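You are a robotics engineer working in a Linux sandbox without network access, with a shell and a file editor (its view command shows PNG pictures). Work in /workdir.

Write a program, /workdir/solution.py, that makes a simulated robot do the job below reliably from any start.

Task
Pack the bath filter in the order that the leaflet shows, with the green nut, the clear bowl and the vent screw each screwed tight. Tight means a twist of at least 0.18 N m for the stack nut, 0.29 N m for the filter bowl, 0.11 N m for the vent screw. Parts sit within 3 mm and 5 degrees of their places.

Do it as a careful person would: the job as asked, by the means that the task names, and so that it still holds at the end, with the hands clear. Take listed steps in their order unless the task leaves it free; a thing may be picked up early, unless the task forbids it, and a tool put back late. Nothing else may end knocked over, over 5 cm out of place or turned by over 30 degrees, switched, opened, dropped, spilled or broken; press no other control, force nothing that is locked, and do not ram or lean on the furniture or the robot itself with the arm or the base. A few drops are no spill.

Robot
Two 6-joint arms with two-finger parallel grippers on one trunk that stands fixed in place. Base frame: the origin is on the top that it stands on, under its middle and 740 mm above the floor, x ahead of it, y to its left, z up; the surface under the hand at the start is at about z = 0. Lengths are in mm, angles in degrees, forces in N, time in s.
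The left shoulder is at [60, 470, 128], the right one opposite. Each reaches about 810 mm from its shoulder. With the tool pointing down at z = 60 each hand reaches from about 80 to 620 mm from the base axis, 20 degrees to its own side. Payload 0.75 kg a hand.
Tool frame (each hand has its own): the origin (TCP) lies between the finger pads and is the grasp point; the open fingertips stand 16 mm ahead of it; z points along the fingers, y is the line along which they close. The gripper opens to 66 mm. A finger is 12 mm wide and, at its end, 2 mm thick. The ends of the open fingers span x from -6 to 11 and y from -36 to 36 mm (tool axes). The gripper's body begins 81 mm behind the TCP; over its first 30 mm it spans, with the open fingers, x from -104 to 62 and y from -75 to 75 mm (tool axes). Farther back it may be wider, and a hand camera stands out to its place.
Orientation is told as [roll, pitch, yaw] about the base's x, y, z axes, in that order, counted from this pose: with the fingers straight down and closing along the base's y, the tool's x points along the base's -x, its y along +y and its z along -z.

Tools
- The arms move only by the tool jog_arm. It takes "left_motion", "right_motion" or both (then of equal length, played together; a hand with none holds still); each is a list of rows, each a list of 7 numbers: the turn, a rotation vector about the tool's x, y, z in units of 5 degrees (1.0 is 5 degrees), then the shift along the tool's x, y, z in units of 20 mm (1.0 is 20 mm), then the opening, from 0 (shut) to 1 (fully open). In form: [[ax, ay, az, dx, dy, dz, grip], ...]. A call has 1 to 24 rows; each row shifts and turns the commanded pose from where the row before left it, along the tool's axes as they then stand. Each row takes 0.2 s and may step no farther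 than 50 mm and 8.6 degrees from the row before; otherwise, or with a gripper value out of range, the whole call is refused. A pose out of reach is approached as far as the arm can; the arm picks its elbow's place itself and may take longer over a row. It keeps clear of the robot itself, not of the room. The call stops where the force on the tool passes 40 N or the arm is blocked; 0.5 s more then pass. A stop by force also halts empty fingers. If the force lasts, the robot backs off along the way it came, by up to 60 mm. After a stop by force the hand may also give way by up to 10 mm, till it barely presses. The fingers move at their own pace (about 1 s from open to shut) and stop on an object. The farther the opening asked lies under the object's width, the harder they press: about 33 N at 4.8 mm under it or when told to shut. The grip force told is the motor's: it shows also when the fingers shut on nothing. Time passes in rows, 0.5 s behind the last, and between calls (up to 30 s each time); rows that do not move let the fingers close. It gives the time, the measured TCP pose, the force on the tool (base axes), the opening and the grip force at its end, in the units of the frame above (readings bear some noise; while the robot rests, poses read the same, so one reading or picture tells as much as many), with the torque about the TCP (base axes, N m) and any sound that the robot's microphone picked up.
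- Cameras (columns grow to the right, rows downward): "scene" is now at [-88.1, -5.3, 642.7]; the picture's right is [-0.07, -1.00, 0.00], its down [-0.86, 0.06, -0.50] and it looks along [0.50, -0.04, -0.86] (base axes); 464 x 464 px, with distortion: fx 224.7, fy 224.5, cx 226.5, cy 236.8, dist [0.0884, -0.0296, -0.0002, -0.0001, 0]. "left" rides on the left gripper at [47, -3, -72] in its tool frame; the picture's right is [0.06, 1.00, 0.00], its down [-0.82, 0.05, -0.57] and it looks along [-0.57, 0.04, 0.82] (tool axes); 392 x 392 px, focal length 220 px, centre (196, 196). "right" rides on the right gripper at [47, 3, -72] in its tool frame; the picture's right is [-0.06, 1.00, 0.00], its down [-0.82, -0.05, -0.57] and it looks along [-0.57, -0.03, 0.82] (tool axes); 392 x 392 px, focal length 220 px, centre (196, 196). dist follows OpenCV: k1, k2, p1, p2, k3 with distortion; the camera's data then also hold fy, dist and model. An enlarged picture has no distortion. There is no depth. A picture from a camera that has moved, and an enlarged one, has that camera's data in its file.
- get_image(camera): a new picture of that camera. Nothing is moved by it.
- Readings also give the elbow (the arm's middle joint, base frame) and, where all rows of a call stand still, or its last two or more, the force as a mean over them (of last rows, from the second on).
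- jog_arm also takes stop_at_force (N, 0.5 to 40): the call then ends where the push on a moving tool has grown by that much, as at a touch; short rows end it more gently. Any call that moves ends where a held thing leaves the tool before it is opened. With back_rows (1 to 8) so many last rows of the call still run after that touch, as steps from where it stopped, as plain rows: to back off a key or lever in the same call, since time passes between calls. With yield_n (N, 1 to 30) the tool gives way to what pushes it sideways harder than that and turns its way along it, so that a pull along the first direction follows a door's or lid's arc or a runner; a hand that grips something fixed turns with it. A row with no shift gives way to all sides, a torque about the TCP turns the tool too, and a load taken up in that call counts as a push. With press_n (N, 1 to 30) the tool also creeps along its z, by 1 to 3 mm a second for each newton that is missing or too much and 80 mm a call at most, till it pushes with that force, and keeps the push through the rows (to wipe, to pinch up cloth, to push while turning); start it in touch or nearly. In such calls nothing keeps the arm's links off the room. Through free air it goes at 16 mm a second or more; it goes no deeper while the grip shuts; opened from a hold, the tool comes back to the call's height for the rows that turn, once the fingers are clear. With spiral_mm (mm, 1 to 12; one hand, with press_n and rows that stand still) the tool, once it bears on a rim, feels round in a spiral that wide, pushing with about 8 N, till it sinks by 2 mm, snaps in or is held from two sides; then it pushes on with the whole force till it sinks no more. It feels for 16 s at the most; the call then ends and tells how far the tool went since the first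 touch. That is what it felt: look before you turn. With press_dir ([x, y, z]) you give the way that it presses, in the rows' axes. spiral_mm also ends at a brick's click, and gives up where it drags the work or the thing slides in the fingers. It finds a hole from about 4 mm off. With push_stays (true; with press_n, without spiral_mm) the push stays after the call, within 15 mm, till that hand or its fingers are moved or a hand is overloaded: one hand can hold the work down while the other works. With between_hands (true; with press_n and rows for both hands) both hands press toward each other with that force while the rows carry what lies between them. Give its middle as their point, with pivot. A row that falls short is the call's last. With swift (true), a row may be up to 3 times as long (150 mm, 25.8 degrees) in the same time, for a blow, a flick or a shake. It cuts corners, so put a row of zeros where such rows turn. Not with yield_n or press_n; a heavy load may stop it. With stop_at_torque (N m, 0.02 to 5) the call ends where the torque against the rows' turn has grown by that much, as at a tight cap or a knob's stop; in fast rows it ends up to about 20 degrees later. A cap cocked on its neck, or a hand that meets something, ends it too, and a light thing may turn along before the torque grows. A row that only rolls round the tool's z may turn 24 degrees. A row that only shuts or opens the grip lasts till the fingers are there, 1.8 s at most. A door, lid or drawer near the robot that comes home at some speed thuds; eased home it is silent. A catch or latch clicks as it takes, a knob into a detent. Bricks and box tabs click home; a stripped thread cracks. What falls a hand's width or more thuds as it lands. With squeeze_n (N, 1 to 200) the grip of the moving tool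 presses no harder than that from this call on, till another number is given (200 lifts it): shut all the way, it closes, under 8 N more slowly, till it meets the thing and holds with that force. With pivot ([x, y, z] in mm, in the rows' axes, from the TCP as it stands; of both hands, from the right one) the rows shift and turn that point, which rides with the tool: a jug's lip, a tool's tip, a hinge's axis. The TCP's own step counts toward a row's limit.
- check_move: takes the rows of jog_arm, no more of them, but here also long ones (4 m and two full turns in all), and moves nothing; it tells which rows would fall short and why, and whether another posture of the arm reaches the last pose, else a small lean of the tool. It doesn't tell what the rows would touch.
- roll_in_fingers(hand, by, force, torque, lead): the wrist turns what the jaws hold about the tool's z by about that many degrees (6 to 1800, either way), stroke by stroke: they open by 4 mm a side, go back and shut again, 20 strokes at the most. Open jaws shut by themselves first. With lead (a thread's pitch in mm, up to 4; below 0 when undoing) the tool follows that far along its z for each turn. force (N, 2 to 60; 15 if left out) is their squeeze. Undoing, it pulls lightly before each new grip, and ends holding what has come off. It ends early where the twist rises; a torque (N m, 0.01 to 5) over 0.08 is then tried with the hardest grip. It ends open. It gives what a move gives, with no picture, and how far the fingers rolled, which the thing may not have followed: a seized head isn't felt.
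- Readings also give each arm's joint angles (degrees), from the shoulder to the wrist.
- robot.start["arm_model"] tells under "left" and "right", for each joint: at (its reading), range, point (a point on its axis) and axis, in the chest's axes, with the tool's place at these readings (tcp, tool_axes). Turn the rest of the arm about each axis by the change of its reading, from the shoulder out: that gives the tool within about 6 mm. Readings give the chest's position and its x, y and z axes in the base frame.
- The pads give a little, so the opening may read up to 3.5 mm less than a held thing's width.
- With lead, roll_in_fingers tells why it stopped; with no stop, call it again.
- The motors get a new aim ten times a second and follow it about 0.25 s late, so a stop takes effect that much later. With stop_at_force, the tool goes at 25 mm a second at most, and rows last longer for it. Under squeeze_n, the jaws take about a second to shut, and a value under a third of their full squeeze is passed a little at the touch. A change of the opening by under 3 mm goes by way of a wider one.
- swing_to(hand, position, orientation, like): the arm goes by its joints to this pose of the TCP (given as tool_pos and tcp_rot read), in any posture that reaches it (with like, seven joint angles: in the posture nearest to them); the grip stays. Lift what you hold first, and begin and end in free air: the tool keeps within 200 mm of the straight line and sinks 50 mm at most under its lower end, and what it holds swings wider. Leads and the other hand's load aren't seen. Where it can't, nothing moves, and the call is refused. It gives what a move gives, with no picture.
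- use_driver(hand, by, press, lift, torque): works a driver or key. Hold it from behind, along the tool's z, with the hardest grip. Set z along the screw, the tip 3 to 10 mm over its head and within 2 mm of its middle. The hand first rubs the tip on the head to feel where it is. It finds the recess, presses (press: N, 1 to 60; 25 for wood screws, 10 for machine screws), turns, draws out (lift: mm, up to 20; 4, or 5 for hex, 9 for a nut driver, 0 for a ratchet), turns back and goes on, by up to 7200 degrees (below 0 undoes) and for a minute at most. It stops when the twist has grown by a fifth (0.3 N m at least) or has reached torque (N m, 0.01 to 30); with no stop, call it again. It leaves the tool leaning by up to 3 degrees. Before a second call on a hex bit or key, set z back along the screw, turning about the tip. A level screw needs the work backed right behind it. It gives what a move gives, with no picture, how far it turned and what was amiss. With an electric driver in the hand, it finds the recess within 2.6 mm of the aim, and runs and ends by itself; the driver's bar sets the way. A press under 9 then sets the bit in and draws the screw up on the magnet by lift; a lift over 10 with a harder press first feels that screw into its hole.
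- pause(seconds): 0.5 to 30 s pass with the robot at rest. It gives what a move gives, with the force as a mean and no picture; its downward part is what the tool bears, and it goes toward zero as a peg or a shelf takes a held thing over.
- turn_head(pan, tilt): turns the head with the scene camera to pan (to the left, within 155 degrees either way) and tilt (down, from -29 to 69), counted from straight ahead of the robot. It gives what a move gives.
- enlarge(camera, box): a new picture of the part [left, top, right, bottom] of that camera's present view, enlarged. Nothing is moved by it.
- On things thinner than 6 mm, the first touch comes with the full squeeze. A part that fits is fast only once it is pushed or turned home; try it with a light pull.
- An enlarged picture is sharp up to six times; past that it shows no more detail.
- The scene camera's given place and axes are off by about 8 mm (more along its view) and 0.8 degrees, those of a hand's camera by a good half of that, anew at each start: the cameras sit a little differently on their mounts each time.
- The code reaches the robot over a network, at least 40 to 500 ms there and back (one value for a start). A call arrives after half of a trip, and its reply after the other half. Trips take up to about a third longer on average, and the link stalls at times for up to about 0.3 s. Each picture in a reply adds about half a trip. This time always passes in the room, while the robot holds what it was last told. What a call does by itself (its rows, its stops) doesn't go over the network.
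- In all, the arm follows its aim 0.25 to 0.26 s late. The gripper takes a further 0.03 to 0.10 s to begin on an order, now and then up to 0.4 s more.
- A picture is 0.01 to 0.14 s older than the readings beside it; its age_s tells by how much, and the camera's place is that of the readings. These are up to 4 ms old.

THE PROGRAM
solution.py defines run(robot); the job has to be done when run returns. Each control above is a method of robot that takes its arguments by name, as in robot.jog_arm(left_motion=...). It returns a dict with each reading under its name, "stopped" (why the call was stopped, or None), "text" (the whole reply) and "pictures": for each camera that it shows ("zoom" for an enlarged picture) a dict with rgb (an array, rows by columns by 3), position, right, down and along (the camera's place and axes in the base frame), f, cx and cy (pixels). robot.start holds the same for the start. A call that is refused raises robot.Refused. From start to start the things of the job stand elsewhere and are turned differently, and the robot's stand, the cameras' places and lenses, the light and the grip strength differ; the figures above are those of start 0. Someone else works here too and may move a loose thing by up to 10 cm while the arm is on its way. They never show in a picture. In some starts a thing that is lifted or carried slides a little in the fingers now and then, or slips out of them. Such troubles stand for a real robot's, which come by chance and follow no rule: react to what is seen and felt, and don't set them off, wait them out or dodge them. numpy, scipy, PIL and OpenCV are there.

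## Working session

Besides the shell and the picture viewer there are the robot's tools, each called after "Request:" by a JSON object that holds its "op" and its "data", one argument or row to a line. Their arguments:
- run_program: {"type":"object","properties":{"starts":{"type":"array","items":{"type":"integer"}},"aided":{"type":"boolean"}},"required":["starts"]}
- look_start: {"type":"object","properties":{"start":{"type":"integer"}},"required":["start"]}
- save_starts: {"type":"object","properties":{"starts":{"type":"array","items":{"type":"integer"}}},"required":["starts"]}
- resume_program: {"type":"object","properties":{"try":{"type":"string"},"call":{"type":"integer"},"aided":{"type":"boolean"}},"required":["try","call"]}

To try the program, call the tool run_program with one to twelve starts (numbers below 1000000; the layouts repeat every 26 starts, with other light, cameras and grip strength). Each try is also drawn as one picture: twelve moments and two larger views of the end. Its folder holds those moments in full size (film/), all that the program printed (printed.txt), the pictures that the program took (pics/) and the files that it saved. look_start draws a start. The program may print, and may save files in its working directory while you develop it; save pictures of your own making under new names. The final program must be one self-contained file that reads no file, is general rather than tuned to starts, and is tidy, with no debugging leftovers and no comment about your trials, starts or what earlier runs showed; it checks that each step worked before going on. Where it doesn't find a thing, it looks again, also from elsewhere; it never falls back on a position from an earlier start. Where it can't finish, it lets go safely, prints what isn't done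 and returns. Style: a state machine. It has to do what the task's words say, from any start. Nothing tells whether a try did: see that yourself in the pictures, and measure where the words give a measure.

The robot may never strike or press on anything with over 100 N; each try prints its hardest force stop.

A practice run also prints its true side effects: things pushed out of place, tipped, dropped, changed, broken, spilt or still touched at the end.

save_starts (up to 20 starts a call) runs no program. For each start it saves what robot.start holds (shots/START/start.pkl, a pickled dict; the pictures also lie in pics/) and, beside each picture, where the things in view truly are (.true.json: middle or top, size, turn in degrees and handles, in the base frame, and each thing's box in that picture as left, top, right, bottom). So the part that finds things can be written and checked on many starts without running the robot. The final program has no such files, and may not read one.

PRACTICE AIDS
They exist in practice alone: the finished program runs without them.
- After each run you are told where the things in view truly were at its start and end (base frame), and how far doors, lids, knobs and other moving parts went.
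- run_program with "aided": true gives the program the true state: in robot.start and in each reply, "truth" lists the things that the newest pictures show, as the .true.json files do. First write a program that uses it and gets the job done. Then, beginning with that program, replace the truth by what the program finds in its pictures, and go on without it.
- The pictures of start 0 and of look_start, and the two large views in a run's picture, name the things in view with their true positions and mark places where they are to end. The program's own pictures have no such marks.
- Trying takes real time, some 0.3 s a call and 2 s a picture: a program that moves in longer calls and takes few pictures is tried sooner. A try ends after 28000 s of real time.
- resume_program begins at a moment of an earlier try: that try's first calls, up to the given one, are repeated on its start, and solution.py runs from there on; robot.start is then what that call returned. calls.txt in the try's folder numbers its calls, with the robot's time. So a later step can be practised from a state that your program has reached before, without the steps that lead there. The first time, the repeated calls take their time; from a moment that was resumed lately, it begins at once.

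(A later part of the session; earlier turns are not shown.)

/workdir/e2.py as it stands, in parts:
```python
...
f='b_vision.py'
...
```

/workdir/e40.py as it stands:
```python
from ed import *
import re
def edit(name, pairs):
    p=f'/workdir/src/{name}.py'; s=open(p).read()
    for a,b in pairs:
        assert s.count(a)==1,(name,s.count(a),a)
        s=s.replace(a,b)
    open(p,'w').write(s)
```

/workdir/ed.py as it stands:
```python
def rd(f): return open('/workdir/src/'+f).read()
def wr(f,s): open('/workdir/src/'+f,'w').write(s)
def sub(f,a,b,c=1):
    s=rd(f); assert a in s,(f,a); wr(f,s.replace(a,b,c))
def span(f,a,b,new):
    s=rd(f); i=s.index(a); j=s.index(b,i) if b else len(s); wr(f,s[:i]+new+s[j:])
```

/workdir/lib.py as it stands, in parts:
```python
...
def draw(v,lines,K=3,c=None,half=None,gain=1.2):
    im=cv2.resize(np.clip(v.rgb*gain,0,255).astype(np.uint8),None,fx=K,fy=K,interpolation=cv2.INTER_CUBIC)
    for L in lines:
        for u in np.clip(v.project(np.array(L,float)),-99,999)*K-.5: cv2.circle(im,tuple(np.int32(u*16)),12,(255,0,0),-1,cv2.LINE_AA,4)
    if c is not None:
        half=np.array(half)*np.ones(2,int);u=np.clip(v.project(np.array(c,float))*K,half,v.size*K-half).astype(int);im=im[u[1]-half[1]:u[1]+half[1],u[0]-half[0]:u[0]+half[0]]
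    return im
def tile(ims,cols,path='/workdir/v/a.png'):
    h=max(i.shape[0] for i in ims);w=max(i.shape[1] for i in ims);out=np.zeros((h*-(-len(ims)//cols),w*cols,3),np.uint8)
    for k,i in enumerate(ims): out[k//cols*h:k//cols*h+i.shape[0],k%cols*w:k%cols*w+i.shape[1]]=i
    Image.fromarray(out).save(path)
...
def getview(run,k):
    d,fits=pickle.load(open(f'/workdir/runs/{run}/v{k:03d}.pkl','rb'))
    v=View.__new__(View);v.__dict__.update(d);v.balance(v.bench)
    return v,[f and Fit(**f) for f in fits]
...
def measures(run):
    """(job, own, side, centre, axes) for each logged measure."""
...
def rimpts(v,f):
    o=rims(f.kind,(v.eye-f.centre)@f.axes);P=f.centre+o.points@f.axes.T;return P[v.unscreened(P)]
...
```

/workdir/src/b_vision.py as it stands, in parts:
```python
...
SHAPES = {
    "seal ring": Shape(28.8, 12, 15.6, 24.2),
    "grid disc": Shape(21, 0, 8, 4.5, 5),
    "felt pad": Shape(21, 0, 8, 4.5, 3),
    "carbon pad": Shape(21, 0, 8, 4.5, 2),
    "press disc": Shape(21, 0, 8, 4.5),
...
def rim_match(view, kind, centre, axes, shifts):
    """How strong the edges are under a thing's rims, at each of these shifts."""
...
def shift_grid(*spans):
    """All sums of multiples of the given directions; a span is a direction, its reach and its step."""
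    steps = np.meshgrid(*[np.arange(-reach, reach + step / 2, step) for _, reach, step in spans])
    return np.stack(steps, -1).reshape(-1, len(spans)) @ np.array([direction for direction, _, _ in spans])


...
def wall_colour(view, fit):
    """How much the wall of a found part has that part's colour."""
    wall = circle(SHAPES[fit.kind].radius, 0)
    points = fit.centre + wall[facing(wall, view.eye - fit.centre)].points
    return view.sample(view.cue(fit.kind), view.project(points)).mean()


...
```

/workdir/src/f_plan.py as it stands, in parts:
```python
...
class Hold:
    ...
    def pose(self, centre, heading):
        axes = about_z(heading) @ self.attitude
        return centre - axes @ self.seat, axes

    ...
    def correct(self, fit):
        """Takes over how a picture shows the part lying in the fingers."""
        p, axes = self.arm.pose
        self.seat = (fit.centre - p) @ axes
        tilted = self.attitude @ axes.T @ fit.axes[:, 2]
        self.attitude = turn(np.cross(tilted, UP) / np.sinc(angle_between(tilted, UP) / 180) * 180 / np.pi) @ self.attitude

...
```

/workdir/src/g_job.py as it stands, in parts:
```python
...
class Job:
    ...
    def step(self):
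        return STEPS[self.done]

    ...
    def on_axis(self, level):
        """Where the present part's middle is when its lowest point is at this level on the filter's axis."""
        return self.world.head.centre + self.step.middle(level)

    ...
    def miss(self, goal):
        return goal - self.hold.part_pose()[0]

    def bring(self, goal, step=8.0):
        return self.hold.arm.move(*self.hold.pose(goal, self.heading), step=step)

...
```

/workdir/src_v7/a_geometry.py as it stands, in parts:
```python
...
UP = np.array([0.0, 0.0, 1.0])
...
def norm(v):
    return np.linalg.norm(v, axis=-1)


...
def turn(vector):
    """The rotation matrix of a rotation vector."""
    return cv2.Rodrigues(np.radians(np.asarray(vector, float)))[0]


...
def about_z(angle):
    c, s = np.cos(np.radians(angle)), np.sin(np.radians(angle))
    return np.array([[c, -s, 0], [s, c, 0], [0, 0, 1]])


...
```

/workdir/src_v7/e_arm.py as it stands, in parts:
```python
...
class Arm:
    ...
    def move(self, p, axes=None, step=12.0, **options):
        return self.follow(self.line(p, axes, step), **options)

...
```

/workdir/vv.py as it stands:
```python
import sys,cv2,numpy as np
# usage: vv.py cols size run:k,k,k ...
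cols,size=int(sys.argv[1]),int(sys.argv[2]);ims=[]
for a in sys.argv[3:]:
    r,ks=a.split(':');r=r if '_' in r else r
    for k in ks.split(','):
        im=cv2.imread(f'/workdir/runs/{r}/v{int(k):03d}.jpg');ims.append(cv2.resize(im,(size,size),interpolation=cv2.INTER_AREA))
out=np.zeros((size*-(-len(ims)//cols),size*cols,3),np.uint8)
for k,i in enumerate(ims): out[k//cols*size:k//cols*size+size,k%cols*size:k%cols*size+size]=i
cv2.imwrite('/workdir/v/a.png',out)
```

```bash
cd /workdir && python3 dig.py 053 | cut -c1-250; awk '/== choose 13/{a=1} a' runs/053_start183/log.txt | cut -c1-200 | head -50
```

```text
053_start175 held0@72=['1.47', '-0.44', '3.41', '1.28', '0.79', '0.46'] set_aside9@335
    tw {12: '0.23 0.13 0.16 0.31 0.38', 13: '0.12 0.69', 14: '0.26 0.27'} placed {0: (-0.66, 0.49), 12: (-0.7, 0.53), 13: (-0.09, 0.56), 14: (-0.37, 0.52)}
053_start176 set_aside7@283 set_aside9@358 set_aside12@455 held13@602=['1.', '-0.68', '1.16', '1.33', '0.57', '0.48']
    tw {12: '0.22 0.19 0.05 0.09 0.44', 13: '0.76', 14: '0.39'} placed {0: (-0.06, 0.49), 12: (-0.11, 0.61), 13: (-0.34, 0.53), 14: (-0.31, 0.68)}
053_start177 ODD[grasp8@311] ODD[grasp8@313] ODD[grasp8@315] back_off9@344 held13@567=['-0.63', '-0.12', '4.34', '0.43', '0.56', '0.47']
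    tw {12: '0.54', 13: '0.61', 14: '0.24 0.24 0.44'} placed {0: (-0.22, 0.54), 12: (-0.39, 0.8), 13: (-0.12, 0.59), 14: (-0.01, 0.54)}
053_start178 
    tw {12: '0.59', 13: '0.05 0.45 0.56', 14: '0.26 0.38'} placed {0: (-0.03, 0.56), 12: (-0.75, 0.71), 13: (0.08, 0.36), 14: (-0.32, 0.54)}
053_start179 survey0@50 align0@125 held0@130=['0.67', '-0.14', '-0.57', '0.50', '0.77', '0.48'] search2@192 align9@439 inspect13@732
    tw {12: '0.59', 13: '0.74 0.76', 14: '0.47'} placed {0: (-0.55, 0.54), 12: (0.59, 0.81), 13: (0.33, 0.45), 14: (-1.29, 0.5)}
053_start180 align5@236 align7@308 align8@345 align11@449 held13@612=['0.13', '-0.91', '5.38', '0.87', '0.57', '0.43'] held14@691=['2.29', '0.07', '-3.19', '0.97', '0.59', '0.46']
    tw {12: '0.51', 13: '0.69', 14: '0.40'} placed {0: (-0.4, 0.62), 12: (-0.47, 0.67), 13: (0.37, 0.53), 14: (-0.61, 0.47)}
053_start181 search9@347 set_aside12@454
    tw {12: '0.44', 13: '0.54', 14: '0.44'} placed {0: (-0.86, 0.47), 12: (-0.54, 0.75), 13: (0.66, 0.48), 14: (-0.24, 0.53)}
053_start182 held11@396=['-1.44', '-0.22', '-1.32', '2.68', '0.69', '0.46'] set_aside12@414 held13@559=['-1.64', '-0.66', '5.71', '0.19', '0.59', '0.48']
    tw {12: '0.57', 13: '0.57', 14: '0.21 0.19 0.22 0.29'} placed {0: (-0.47, 0.54), 12: (-0.44, 0.67), 13: (-0.12, 0.44), 14: (-0.37, 0.64)}
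053_start183 align1@112 held1@117=['0.09', '-0.42', '-1.66', '9.50', '0.76', '0.82'] set_aside9@373 set_aside10@437 ODD[set_aside10@441] STOP[grasp10@453:F] held13@631=['-18.08', '0.25', '8.76', '5.86', '0.47', '0.25'] inspect13@659 lost13@664 search
    tw {12: '0.42'} placed {0: (-0.31, 0.54), 12: (0.47, 0.54), 13: (-0.14, 0.23)}
053_start190 back_off1@91 align3@180 set_aside4@205 set_aside6@289 search7@329
    tw {12: '0.42', 13: '0.49 0.62', 14: '0.44'} placed {0: (0.29, 0.55), 12: (-0.09, 0.68), 13: (0.52, 0.43), 14: (-0.08, 0.57)}
053_start199 search4@190 align11@426 held11@431=['0.91', '0.26', '-0.08', '1.98', '0.68', '0.43'] set_aside13@586 set_aside14@687
    tw {12: '0.44', 13: '0.72', 14: '0.27'} placed {0: (0.18, 0.62), 12: (-0.44, 0.65), 13: (0.23, 0.36), 14: (-0.28, 0.53)}
053_start200 set_aside0@68 align10@418 align10@431 align10@442 set_aside12@500 held12@525=['1.39', '0.03', '0.69', '2.29', '0.62', '0.45'] align12@534
    tw {12: '0.54', 13: '0.54', 14: '0.24 0.25 0.26'} placed {0: (-0.13, 0.53), 12: (-2.61, 0.53), 13: (0.16, 0.44), 14: (-0.57, 0.58)}
 615  976.6 == choose 13
 615  976.6 choose filter bowl right [ 312.76 -414.73   65.  ] 8.00 12.33 24.00 False
 615  976.6 == approach 13
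 619    0.0 look ([ 3.57  0.38 -4.26], 0.38, 0.96, 0.00, 0.00) () [v77]
 619    0.0 == grasp 13
 621    0.0 rod ([ 1.85  0.5  -1.89], 0.84, 0.63) [v78]
 622  989.3   sink [-0.54 -0.69 -0.91]
 623  990.1   sink [ 0.5  -0.57  0.4 ]
 623  990.1   centre [ 0.5  -0.57  0.4 ]
 623  990.1 force [5.8 0.6 2.3]
 624  991.9 shut 55.10 [ 0.75 -0.14  0.49]
 625  993.8 == carry 13
 626  997.3 == align 13
 631    0.0   error right None
 631    0.0   error left [0.25 0.11 0.08]
 631    0.0 rod [v79]
 631    0.0 rod [v80]
 631    0.0 held 54.00 ([-18.08   0.25   8.76], 5.86, 0.47, 0.25)
 631    0.0 == insert 13
 633 1005.8   sink [ 2.18 -0.98  1.54]
 633 1005.8   centre [ 2.18 -0.98  1.54]
 634 1006.6   centre [ 1.77 -0.59  1.73]
 635 1007.4   centre [-0.96 -0.25  0.91]
 636 1008.2   centre [ 0.07 -0.1   1.21]
 637 1009.8 entered [0.33 0.34 6.1 ]
 637 1009.8 == lower 13
 638 1010.6   sink [-0.49  0.23 -0.56]
 639 1014.0   sink [ -7.13  -0.56 -12.12]
 639 1014.0 == release 13
 642 1018.0 == inspect 13
 646    0.0 rod [v81]
 646    0.0 rod [v82]
 646    0.0 placed ([-0.06  1.13 -0.33], 0.00, 0.49, 0.26)
 646    0.0 == screw 13
 652 1029.6   regrip [1.03 0.85 2.13] [  50.99   12.01   92.7    -0.16   77.   -149.78]
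 653 1030.8   regrip [0.64 1.17 3.15] [  50.9    12.12   92.75   -0.12   76.93 -149.89]
 654 1032.0   regrip [1.86 1.87 3.04] [  50.9    11.9    93.04    0.03   76.89 -149.82]
 655 1033.9 == release 13
 659 1042.4 == inspect 13
 663    0.0 rod [v83]
 663    0.0 rod [v84]
 663    0.0 placed ([-0.39  0.94 -0.14], 0.00, 0.55, 0.23)
 664 1044.3 == lost 13
 664 1044.3 LOST 65.70 [ 293.8  -176.81  202.72]
 666 1045.9 == search 13
 676    0.0 search ((vent, [ 392. -343.])) [v85]
 676    0.0 == choose 13
 676    0.0 == search 13
 723 1142.9 search ((vent, [ 392. -343.])) [v86]
 723 1142.9 == choose 13
```

```bash
cd /workdir && python3 vv.py 3 660 053_start183:77,78,79,80,81,82; grep -E "^6(2[3-9]|3[0-9]) " runs/053_start183/replies.txt | cut -c1-260
```

```text
623 jog_arm {'right_motion': 1} right_tool_pos=[310.7, -415.8, 91.9] right_tcp_rot=[-0.8, -22.4, 13.8] right_force=[5.8, 0.6, 2.3] right_moment=[0.07, 0.07, -0.04] right_width=66.1 right_grip_force=0.1 right_joint angles=[12.4, -26.7, 0.0, 145.8, -0.4, 38.5, -
624 jog_arm {'right_motion': 1} right_tool_pos=[310.5, -416.1, 91.8] right_tcp_rot=[-0.9, -22.5, 13.8] right_force=[4.6, 0.3, 1.4] right_mean force=[6.13, 1.08, 2.43] right_moment=[0.09, 0.15, -0.07] right_width=55.1 right_grip_force=19.9 right_joint angles=[1
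625 jog_arm {'right_motion': 4} right_tool_pos=[312.6, -416.7, 138.4] right_tcp_rot=[-0.8, -22.5, 14.2] right_force=[2.1, 2.3, -6.9] right_moment=[-0.04, -0.23, 0.02] right_width=54.0 right_grip_force=20.4 right_joint angles=[11.8, -31.0, 0.0, 139.1, 0.2, 49.4
626 jog_arm {'right_motion': 13} right_tool_pos=[318.9, -152.8, 269.1] right_tcp_rot=[-1.0, -22.6, 52.9] right_force=[-6.7, -9.9, -7.8] right_moment=[-0.08, 0.01, 0.04] right_width=54.0 right_grip_force=19.3 right_joint angles=[50.9, -4.9, 0.0, 90.8, -0.2, 71.
627 jog_arm {'left_motion': 17} left_tool_pos=[246.3, 13.8, 184.6] left_tcp_rot=[0.5, -44.7, -68.7] left_force=[1.3, -1.3, 5.1] left_moment=[0.28, 0.01, 0.0] left_width=66.1 left_grip_force=0.1 left_joint angles=[67.7, 1.9, 0.0, 107.5, 0.6, 26.0, -1.4]
628 get_image {'camera': 'right'} 
629 enlarge {'camera': 'right', 'box': [80, 0, 302, 222]} 
630 get_image {'camera': 'left'} 
631 enlarge {'camera': 'left', 'box': [131, 171, 247, 287]} 
632 jog_arm {'right_motion': 4} right_tool_pos=[320.2, -150.4, 263.1] right_tcp_rot=[-1.1, -26.9, 53.2] right_force=[5.6, 8.2, 22.9] right_moment=[-0.18, 0.12, -0.01] right_width=54.0 right_grip_force=19.8 right_joint angles=[50.9, -7.1, 0.0, 95.6, -0.1, 64.7,
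633 jog_arm {'right_motion': 6} right_tool_pos=[315.6, -154.4, 227.2] right_tcp_rot=[-0.5, -22.3, 52.8] right_force=[0.2, 0.8, 7.1] right_moment=[-0.45, 0.21, 0.02] right_width=54.0 right_grip_force=19.5 right_joint angles=[50.9, -5.4, 0.0, 99.3, 0.2, 63.9, -1
634 jog_arm {'right_motion': 1} right_tool_pos=[316.1, -154.4, 227.0] right_tcp_rot=[-0.5, -22.5, 52.8] right_force=[-1.6, -2.0, 1.8] right_moment=[-0.24, 0.42, -0.02] right_width=54.0 right_grip_force=19.8 right_joint angles=[50.8, -5.4, 0.0, 99.4, 0.4, 63.6,
635 jog_arm {'right_motion': 1} right_tool_pos=[317.9, -152.7, 227.8] right_tcp_rot=[-0.5, -23.1, 52.9] right_force=[0.0, 2.2, 3.5] right_moment=[-0.43, 0.23, 0.02] right_width=54.0 right_grip_force=19.8 right_joint angles=[50.7, -5.4, 0.0, 99.4, 0.4, 62.9, -2
636 jog_arm {'right_motion': 1} right_tool_pos=[317.4, -153.5, 227.5] right_tcp_rot=[-0.6, -22.9, 52.9] right_force=[-3.3, -4.0, -3.7] right_moment=[0.3, -0.11, -0.05] right_width=54.0 right_grip_force=19.8 right_joint angles=[50.7, -5.4, 0.0, 99.4, 0.3, 63.2,
637 jog_arm {'right_motion': 5} right_tool_pos=[317.5, -154.0, 218.6] right_tcp_rot=[-0.7, -23.1, 53.0] right_force=[3.6, 3.7, 7.0] right_moment=[-0.3, 0.33, 0.03] right_width=54.0 right_grip_force=19.5 right_joint angles=[50.7, -5.4, 0.0, 101.1, 0.2, 61.3, -2
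638 jog_arm {'right_motion': 1} right_tool_pos=[318.0, -153.1, 215.4] right_tcp_rot=[-0.9, -22.7, 53.1] right_force=[-1.9, -2.0, 4.6] right_moment=[-0.13, -0.01, 0.01] right_width=54.0 right_grip_force=19.8 right_joint angles=[50.9, -5.0, 0.0, 101.1, -0.1, 61.
639 jog_arm {'right_motion': 11} right_tool_pos=[321.2, -148.1, 150.9] right_tcp_rot=[-0.8, -24.8, 53.0] right_force=[1.8, 2.2, 19.0] right_moment=[-0.23, 0.3, -0.04] right_width=47.1 right_grip_force=19.6 right_joint angles=[50.9, -2.4, 0.0, 111.4, 0.1, 46.3,
```

View /workdir/v/a.png

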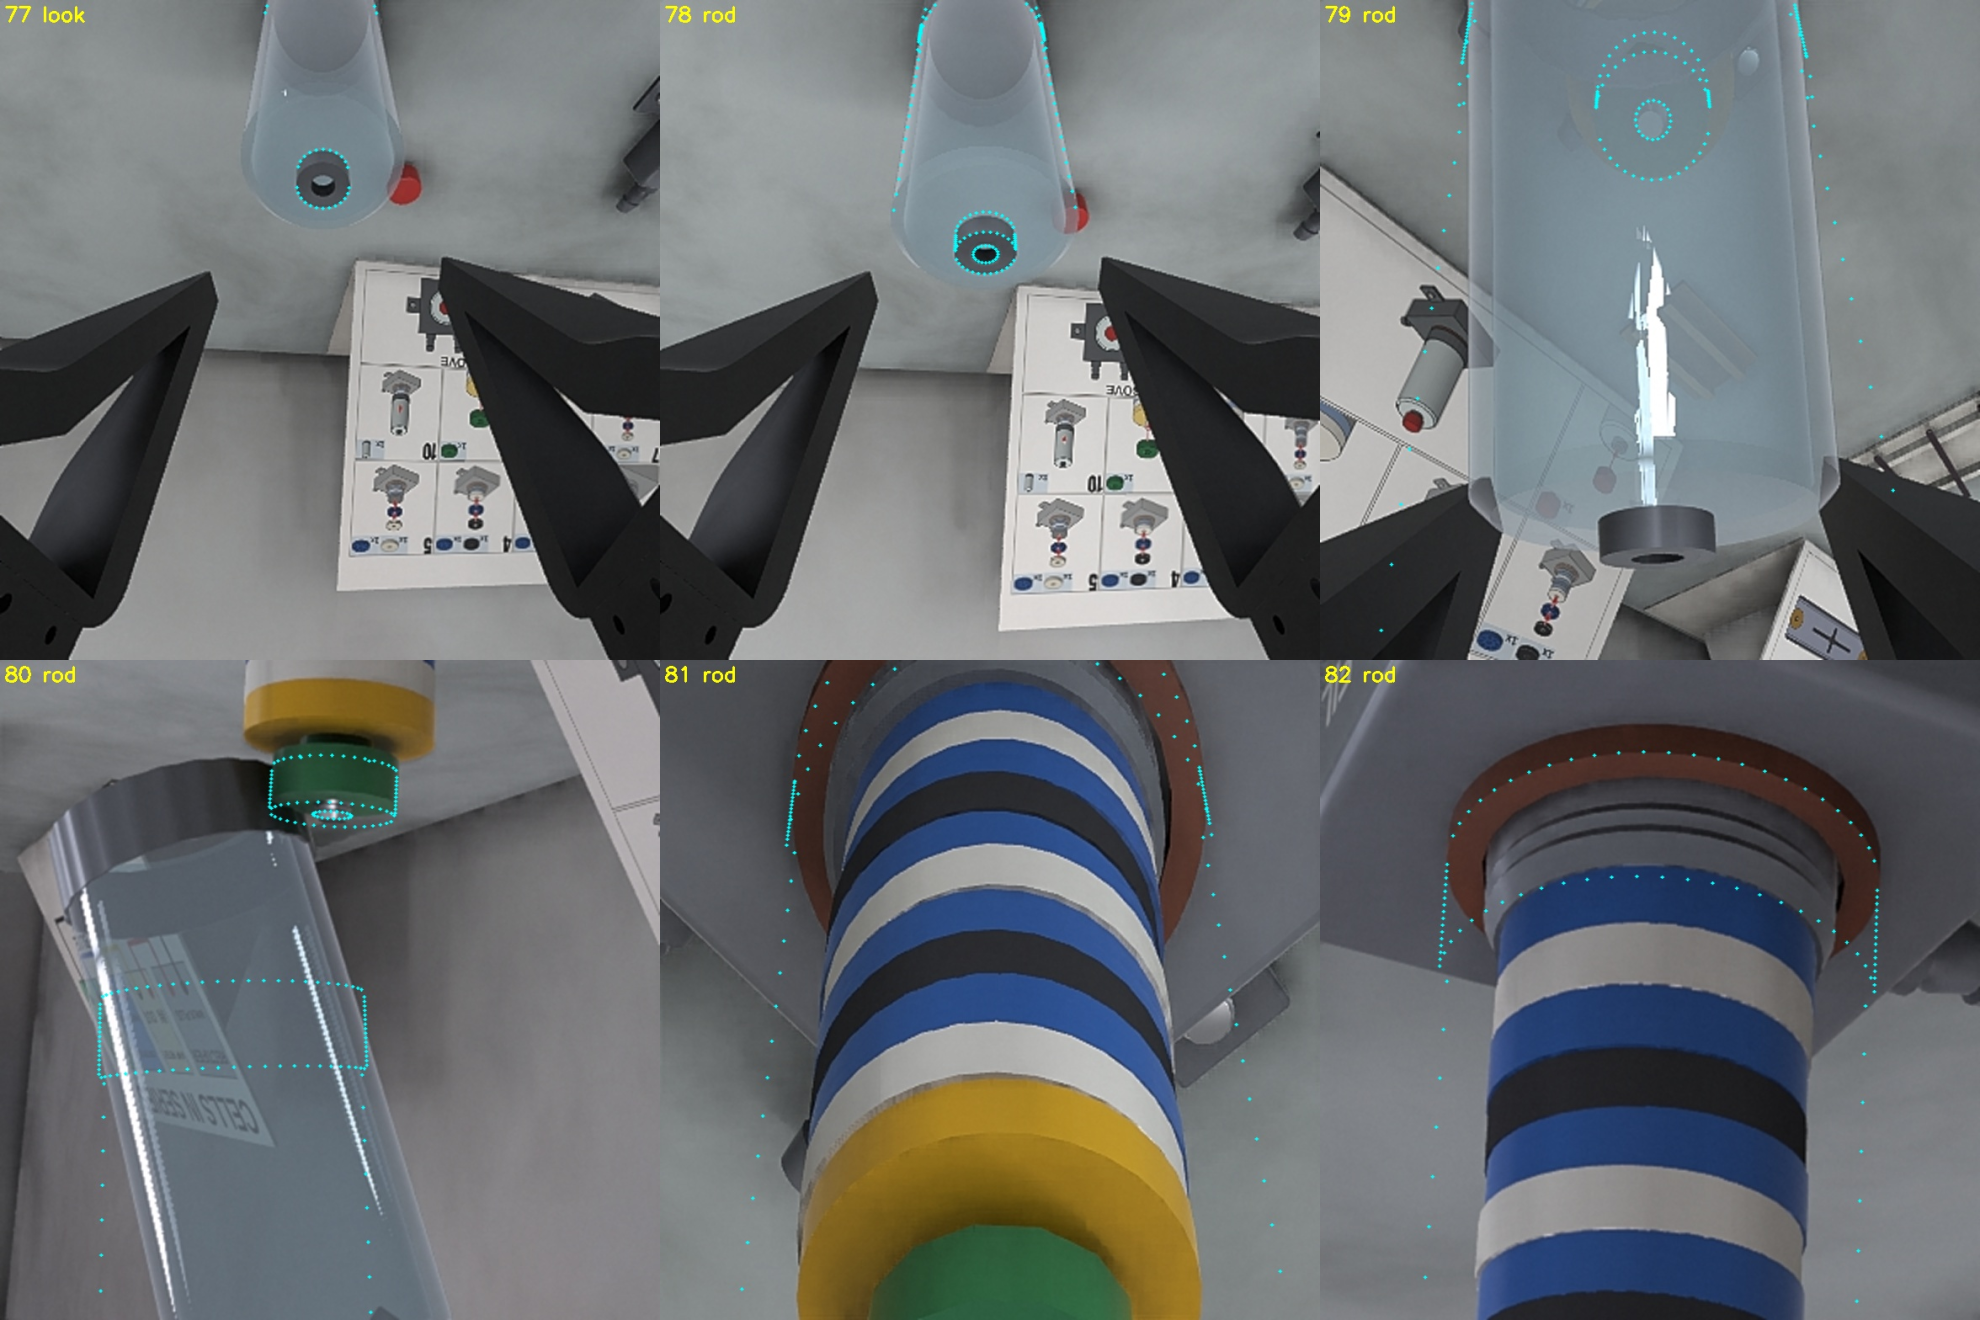

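```bash
cd /workdir && cp -r src src_v8 && cat > t43.py <<'EOF'
from lib import *
from multiprocessing import Pool
def one(run):
    out=[]
    for job,own,side,centre,axes,ks in measures(run):
        if job.step.kind!='filter bowl': continue
        own.eye,side.eye=getview(run,ks[0])[0].eye,getview(run,ks[1])[0].eye
        old=getview(run,ks[0])[1][0]
        t=time.time();f=fit_held(own,side,'filter bowl',centre,axes,6)
        H=about_z(job.heading)
        out.append('%s %s tilt %.1f sup %.2f | old %s %.1f %.2f  t=%.1f'%(run,(f.centre-centre)@H,f.tilt,f.support,(old.centre-centre)@H,old.tilt,old.support,time.time()-t))
        if run=='053_start183': tile([draw(v,[rimpts(v,f)],2) for v in (own,side)],2)
    return out
runs=[r for r in sorted(os.listdir('runs')) if r[:3] in sys.argv[1:] and os.path.exists(f'runs/{r}/log.txt')]
with Pool(2) as p:
    for o in p.map(one,runs):
        for l in o: print(l)
EOF
python3 - <<'EOF'
from e40 import edit
edit('b_vision', [('''def fit_held(own, side, kind, centre, axes, most_swing):
''','''def slid_bowl(side, p, pinch, centre, axes):
    """Roughly where the bowl hangs, after any slide along its length and any swing about the pinch at `p`."""
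    slides = shift_grid((np.cross(pinch, UP), 6, 1), (UP, 30, 1)) - 18 * UP
    options = []
    for swing in range(-27, 28, 3):
        swung = turn(swing * pinch)
        middle, shifts = p + swung @ (centre - p), slides @ swung.T
        match = rim_match(side, "filter bowl", middle, swung @ axes, shifts) - 0.0005 * norm(slides) - 0.002 * abs(swing)
        options.append((match.max(), middle + shifts[match.argmax()], swung @ axes))
    return max(options, key=lambda option: option[0])[1:]


def fit_held(own, side, kind, centre, axes, most_swing):
'''),
("""        slides = shift_grid((np.cross(pinch, UP), 8, 1), (UP, 20, 1)) - 8 * UP
        centre = centre + slides[rim_match(side, kind, centre, axes, slides).argmax()]
""","""        centre, axes = slid_bowl(side, own.tool[0], pinch, centre, axes)
""")])
EOF
python3 t43.py 053 047; for r in runs/0{44,45,47,53}_start*; do grep -o "grip_force=[0-9.]*" $r/replies.txt | cut -d= -f2 | sort -n | tail -30 | head -1; done | sort -n | tr '\n' ' '
```

```text
047_start140 [-0.49 -0.47  5.66] tilt 0.2 sup 0.41 | old [-0.37 -0.58  2.36] 0.6 0.53  t=1.1
047_start141 [ 0.22 -0.19  1.27] tilt 1.1 sup 0.50 | old [-0.08 -0.53  1.32] 1.0 0.55  t=1.0
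047_start142 [-1.98 -0.27  2.49] tilt 1.3 sup 0.50 | old [-2.23 -0.1   4.9 ] 1.5 0.47  t=0.9
047_start143 [-0.38  0.22  7.45] tilt 0.5 sup 0.60 | old [-0.1   0.6   3.81] 0.5 0.55  t=1.0
047_start144 [ 0.11  0.64 -2.45] tilt 1.0 sup 0.50 | old [-0.03  0.65 -0.51] 1.4 0.51  t=1.1
047_start145 [ 0.49 -0.23  1.57] tilt 0.5 sup 0.52 | old [ 0.45 -0.19  3.43] 0.6 0.58  t=0.7
047_start146 [-1.64  0.11  8.17] tilt 0.2 sup 0.61 | old [-1.29 -0.05  4.75] 0.6 0.62  t=0.9
047_start149 [-0.88  0.16  5.15] tilt 0.2 sup 0.45 | old [-1.61 -0.11  5.81] 0.8 0.48  t=1.0
047_start173 [ 0.01 -0.23  6.2 ] tilt 0.1 sup 0.57 | old [ 0.01 -0.23  6.1 ] 0.1 0.56  t=0.9
047_start174 [-0.3   0.08  3.6 ] tilt 1.4 sup 0.48 | old [-0.67 -0.01  7.65] 0.5 0.65  t=1.0
053_start175 [-1.   -1.58  5.35] tilt 0.5 sup 0.53 | old [-0.97 -1.54  5.18] 0.5 0.52  t=1.0
053_start176 [ 1.64 -0.76  1.03] tilt 1.3 sup 0.49 | old [ 1.62 -0.76  1.07] 1.3 0.48  t=1.0
053_start177 [ 0.05 -0.51  0.88] tilt 0.5 sup 0.53 | old [-0.06 -0.45  4.18] 0.4 0.47  t=0.8
053_start178 [0.56 0.22 4.35] tilt 0.4 sup 0.52 | old [0.6  0.21 1.82] 0.5 0.56  t=1.0
053_start179 [0.65 0.76 2.07] tilt 0.6 sup 0.52 | old [0.49 0.37 1.4 ] 0.6 0.51  t=0.8
053_start180 [-0.04 -0.49  3.62] tilt 1.0 sup 0.51 | old [ 0.25 -0.39  2.85] 0.9 0.43  t=1.0
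053_start181 [-0.52  0.11  5.39] tilt 0.3 sup 0.65 | old [-0.6   0.15  6.43] 0.3 0.64  t=0.8
053_start182 [-1.1  -0.59  5.32] tilt 0.2 sup 0.48 | old [-1.16 -0.57  5.47] 0.2 0.48  t=1.0
053_start183 [-21.1   -0.25 -34.86] tilt 22.2 sup 0.69 | old [-18.95   0.24   8.08] 5.9 0.25  t=0.8
053_start190 [-0.82  0.1   6.77] tilt 0.2 sup 0.57 | old [-0.82  0.12  3.19] 0.3 0.60  t=0.9
053_start199 [1.49 0.03 7.19] tilt 0.3 sup 0.54 | old [1.48 0.04 7.19] 0.3 0.54  t=0.8
053_start200 [-0.81  0.24  5.61] tilt 0.6 sup 0.48 | old [-0.89  0.13  5.71] 0.5 0.56  t=0.9
0.1 20.3 21.3 21.3 21.5 23.3 24.2 24.3 24.3 24.3 24.4 26.3 26.3 27.3 27.3 28.3 29.3 29.3 30.3 30.3 30.4 31.3 31.3 32.3 32.4 32.4 33.2 33.3 33.3 33.3 33.3 33.3 33.3 33.3 33.3 33.3 33.3 33.3 33.3 33.3 33.4 33.4 33.4 33.4 33.4 33.4 33.4 33.4 
```

View /workdir/v/a.png

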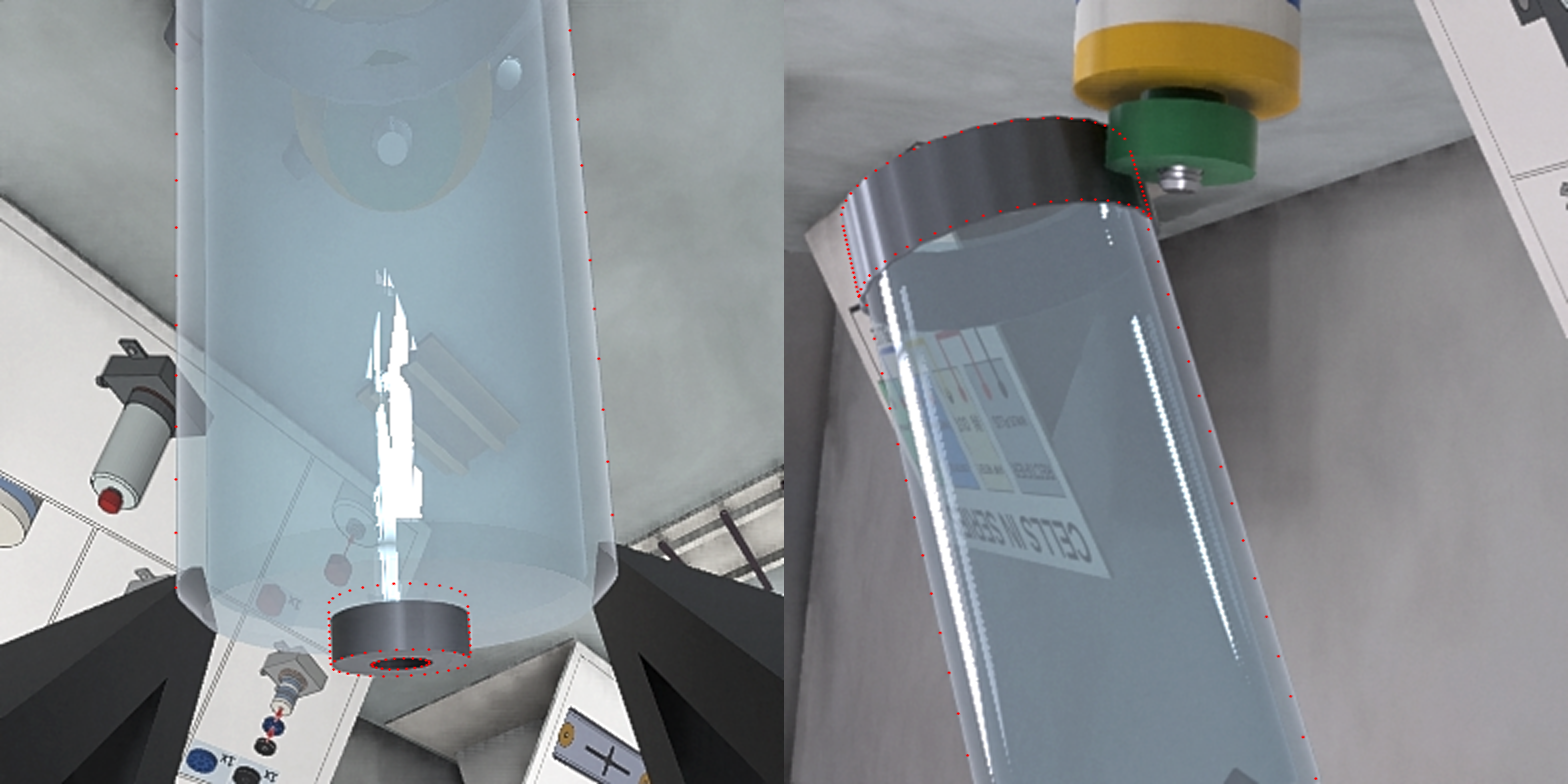

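```bash
cd /workdir && python3 - <<'EOF'
from e40 import edit
edit('g_job', [("""        hover = self.on_axis(self.step.hover)
        if norm(self.miss(hover)) > 6:
            self.bring(hover)
""","""        arm, hover = self.hold.arm, self.on_axis(self.step.hover)
        if self.miss(hover)[2] > 6 and norm(self.miss(hover)[:2]) > 6:
            arm.move(arm.pose[0] + self.miss(hover)[2] * UP, step=6)
        if norm(self.miss(hover)) > 6:
            self.bring(hover)
"""),
("""            self.hold.correct(fit)
        else:
            self.doubts += 1
""","""            self.hold.correct(fit)
            look_again = norm(self.miss(hover)) > 15
        else:
            self.doubts += 1
            look_again = self.step.kind == "filter bowl"
"""),
("""            return self.insert
        self.hold.arm.move(self.hold.arm.pose[0] + max(""","""            self.pokes += look_again
            return self.align if look_again else self.insert
        arm.move(arm.pose[0] + max("""),
("fit.support < 0.25 or (kind in SHAPES and wall_colour(views[1], fit) < 0.3):","fit.support < 0.3 or (kind in SHAPES and wall_colour(views[1], fit) < 0.3):")])
EOF
grep -h placed runs/0{44,45,47,53}_start*/log.txt | awk '{print $NF}' | tr -d ')' | sort -n | head -12 | tr '\n' ' '; echo; awk '$1>=425 && $1<=460' runs/053_start183/log.txt | cut -c1-260; grep -E "^(43[3-9]|44[0-9]|45[0-5]) " runs/053_start183/replies.txt | cut -c1-230
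```

```text
0.23 0.26 0.27 0.30 0.30 0.30 0.32 0.33 0.34 0.36 0.36 0.36 
 429    0.0 choose felt pad right [  45.53 -341.63    4.  ] 5.33 256.43 20.00 True
 429    0.0 == approach 10
 432    0.0 look ([0.55 1.51 1.54], 1.00, 1.00, 0.00, 0.00) () [v59]
 432    0.0 == grasp 10
 434    0.0 rod ([-0.37  0.19  1.48], 1.00, 0.97) [v60]
 435  591.8   sink [ 0.17 -0.49 -0.34]
 435  591.8   centre [ 0.17 -0.49 -0.34]
 435  591.8 force [0.5 2.5 3.9]
 436  593.0 shut 39.10 [-0.51  0.25  0.06]
 437  594.4 == set_aside 10
 437  594.4 aside [ 185. -275.    4.] 87.34
 441 ODD jog_arm ["right hand out of reach, approached as far as the arm can: row 1 (row 1: the arm would meet the robot's body; short by 3.0 mm and 0.0 degrees)"]
 441  606.8   sink [  0.21   0.83 -10.06]
 445  611.5 == choose 10
 445  611.5 choose felt pad right [ 185.82 -275.25    4.  ] 7.33 97.14 24.00 False
 445  611.5 == approach 10
 449    0.0 look ([ 0.2  -1.17  0.2 ], 1.00, 1.00, 0.00, 0.00) () [v61]
 449    0.0 == grasp 10
 451    0.0 rod ([-0.13  0.6  -0.15], 1.00, 0.92) [v62]
 452  624.5   sink [0.91 0.26 0.05]
 452  624.5   centre [0.91 0.26 0.05]
 452  624.5 force [ 1.6 -1.4  8.3]
 453 STOP jog_arm stopped in row 1 (right hand): the force on the tool passed its limit at 40 N (the readings are from after the stop); the commanded pose is now the measured one
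 453  625.5 shut 38.40 [3.4  0.87 0.42]
 455  628.2 == carry 10
 456  633.4 == align 10
433 jog_arm {'right_motion': 4} right_tool_pos=[49.2, -336.8, 35.2] right_tcp_rot=[0.4, 21.7, 78.4] right_force=[-0.2, 1.6, 4.6] right_moment=[-0.27, -0.04, 0.04] right_width=51.7 right_grip_force=0.1 right_joint angles=[88.4, -12
434 get_image {'camera': 'right'} 
435 jog_arm {'right_motion': 3} right_tool_pos=[49.9, -336.6, 21.0] right_tcp_rot=[0.7, 21.5, 78.1] right_force=[0.5, 2.5, 3.9] right_moment=[-0.28, 0.05, 0.0] right_width=51.7 right_grip_force=0.0 right_joint angles=[88.0, -9.7, 
436 jog_arm {'right_motion': 1} right_tool_pos=[49.9, -336.9, 20.6] right_tcp_rot=[0.7, 21.5, 78.0] right_force=[0.1, 0.2, 5.0] right_mean force=[0.35, 1.12, 4.43] right_moment=[-0.02, 0.04, -0.01] right_width=39.1 right_grip_forc
437 jog_arm {'right_motion': 4} right_tool_pos=[50.0, -335.6, 66.2] right_tcp_rot=[0.4, 21.4, 77.9] right_force=[1.5, -0.5, -6.2] right_moment=[0.28, 0.13, -0.05] right_width=39.1 right_grip_force=19.9 right_joint angles=[88.1, -1
438 jog_arm {'right_motion': 24} right_tool_pos=[109.0, -293.5, 103.1] right_tcp_rot=[0.1, 10.6, -18.5] right_force=[3.0, 6.6, 3.2] right_moment=[-0.34, 0.01, 0.12] right_width=39.1 right_grip_force=19.5 right_joint angles=[63.0, 
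439 jog_arm {'right_motion': 19} right_tool_pos=[182.0, -285.0, 62.9] right_tcp_rot=[-0.6, 19.3, -91.0] right_force=[-0.1, 1.0, 5.4] right_moment=[-0.22, 0.18, 0.15] right_width=39.1 right_grip_force=19.6 right_joint angles=[44.0,
440 jog_arm {'right_motion': 5} right_tool_pos=[182.9, -285.0, 28.5] right_tcp_rot=[-0.7, 19.3, -91.3] right_force=[1.5, 0.6, 5.6] right_moment=[-0.17, 0.22, 0.18] right_width=39.1 right_grip_force=20.4 right_joint angles=[43.8, -
441 jog_arm {'right_motion': 2} right_tool_pos=[182.8, -285.0, 28.4] right_tcp_rot=[-0.7, 19.3, -91.3] right_force=[2.1, 1.4, 5.9] right_moment=[-0.18, 0.19, 0.18] right_width=39.1 right_grip_force=19.8 right_joint angles=[43.8, -
442 swing_to {'hand': 'right', 'position': [184.82744555922827, -282.6448621716472, 31.020906896207265], 'orientation': [-0.17663714948968207, 19.80324532001915, -91.13630508954279], 'like': [43.8, -18.4, 0.0, 154.1, 26.0, 33.5, 1
443 jog_arm {'right_motion': 1} right_tool_pos=[182.2, -284.6, 28.2] right_tcp_rot=[-1.0, 19.1, -91.3] right_force=[-5.8, -3.4, -1.3] right_moment=[0.05, -0.33, 0.03] right_width=39.1 right_grip_force=20.1 right_joint angles=[44.0
444 jog_arm {'right_motion': 1} right_tool_pos=[182.3, -284.1, 28.7] right_tcp_rot=[-1.0, 19.1, -91.4] right_force=[1.1, 1.8, 1.7] right_mean force=[1.5, 0.52, 0.96] right_moment=[-0.02, 0.14, -0.06] right_width=52.4 right_grip_fo
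445 jog_arm {'right_motion': 3} right_tool_pos=[183.4, -284.6, 56.3] right_tcp_rot=[-0.8, 18.9, -91.1] right_force=[0.1, -0.1, -6.4] right_moment=[0.21, -0.19, -0.13] right_width=52.4 right_grip_force=0.0 right_joint angles=[44.0,
446 swing_to {'hand': 'right', 'position': [185.26760489051154, -282.27995884891226, 59.25043209719428], 'orientation': [-0.28915235004333745, 19.441632287837365, -90.9951806118251], 'like': [44.0, -23.5, 0.0, 150.8, 21.1, 41.6, 1
447 jog_arm {'right_motion': 24} right_tool_pos=[180.4, -282.7, 106.8] right_tcp_rot=[20.2, -7.8, 30.0] right_force=[-1.0, -0.2, 2.8] right_moment=[-0.12, -0.06, 0.07] right_width=54.3 right_grip_force=0.1 right_joint angles=[40.8
448 jog_arm {'right_motion': 15} right_tool_pos=[183.3, -280.3, 59.0] right_tcp_rot=[0.8, -23.8, 98.8] right_force=[1.0, 1.2, 5.9] right_moment=[-0.13, 0.16, 0.16] right_width=54.3 right_grip_force=0.0 right_joint angles=[38.6, -2
449 get_image {'camera': 'right'} 
450 jog_arm {'right_motion': 4} right_tool_pos=[182.4, -280.6, 31.1] right_tcp_rot=[0.8, -23.9, 98.9] right_force=[0.7, 0.2, 5.9] right_moment=[-0.12, 0.23, 0.24] right_width=54.3 right_grip_force=0.1 right_joint angles=[38.6, -16
451 get_image {'camera': 'right'} 
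452 jog_arm {'right_motion': 2} right_tool_pos=[183.6, -280.3, 20.3] right_tcp_rot=[0.7, -23.9, 98.7] right_force=[1.6, -1.4, 8.3] right_moment=[-0.14, 0.32, 0.29] right_width=54.3 right_grip_force=0.1 right_joint angles=[38.6, -1
453 jog_arm {'right_motion': 1} right_tool_pos=[180.0, -280.3, 20.0] right_tcp_rot=[1.3, -24.4, 98.8] right_force=[-3.0, -0.8, 1.6] right_mean force=[-0.57, -4.7, 14.79] right_moment=[-0.08, -0.33, -0.03] right_width=38.4 right_gr
454 swing_to {'hand': 'right', 'position': [182.1902946647049, -278.1224351187423, 22.719185103060454], 'orientation': [0.6399539206975708, -24.790725530795914, 98.98266839672895], 'like': [38.5, -14.2, 0.0, 154.7, 40.2, 34.9, -93
455 jog_arm {'right_motion': 4} right_tool_pos=[183.3, -280.0, 65.2] right_tcp_rot=[0.7, -24.1, 98.5] right_force=[0.2, -0.1, -7.8] right_moment=[0.18, -0.18, -0.2] right_width=38.4 right_grip_force=20.4 right_joint angles=[38.5, 
```

```bash
cd /workdir && for r in runs/0{41,44,45,47,53}_start*; do awk -v r=$r '/== inspect/{k=$NF} / placed \(/{s=$NF; sub(/\)/,"",s); if (s+0<0.39) print r,k,$0}' $r/log.txt; done
```

```text
runs/041_start17 13  711    0.0 placed ([-0.17 -0.08 -0.33], 0.00, 0.55, 0.38)
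runs/041_start18 12  651    0.0 placed ([-0.94  0.08 -0.42], 0.00, 0.92, 0.37)
runs/041_start24 13  657    0.0 placed ([ 0.26 -0.02 -0.13], 0.00, 0.54, 0.33)
runs/044_start109 13  764    0.0 placed ([0.17 0.16 0.61], 0.00, 0.55, 0.37)
runs/044_start115 13  615    0.0 placed ([-0.06  0.43  0.1 ], 0.00, 0.54, 0.33)
runs/045_start117 13  742    0.0 placed ([ 0.25 -0.28  0.27], 0.00, 0.54, 0.30)
runs/045_start131 13  768    0.0 placed ([ 0.38 -0.29 -0.78], 0.00, 0.55, 0.36)
runs/047_start140 13  688    0.0 placed ([ 0.13  0.04 -0.06], 0.00, 0.54, 0.34)
runs/047_start141 13  627    0.0 placed ([0.07 0.04 0.04], 0.00, 0.54, 0.37)
runs/047_start144 13  682    0.0 placed ([-0.73  0.72  0.7 ], 0.00, 0.54, 0.32)
runs/047_start145 13  688    0.0 placed ([-0.23 -0.09  0.28], 0.00, 0.55, 0.38)
runs/047_start157 12  539    0.0 placed ([ 0.49 -0.2   0.9 ], 0.00, 0.94, 0.27)
runs/047_start157 12 1426    0.0 placed ([ 0.56 -0.56 -3.56], 0.00, 0.76, 0.37)
runs/047_start164 0  143    0.0 placed ([0.28 0.04 7.47], 2.16, 0.90, 0.30)
runs/047_start174 13  735    0.0 placed ([-0.01 -0.18  0.08], 0.00, 0.54, 0.30)
runs/053_start178 13  669    0.0 placed ([-0.04  0.06  0.08], 0.00, 0.55, 0.36)
runs/053_start183 13  646    0.0 placed ([-0.06  1.13 -0.33], 0.00, 0.49, 0.26)
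runs/053_start183 13  663    0.0 placed ([-0.39  0.94 -0.14], 0.00, 0.55, 0.23)
runs/053_start199 13  672    0.0 placed ([ 0.01 -0.16  0.23], 0.00, 0.54, 0.36)
```

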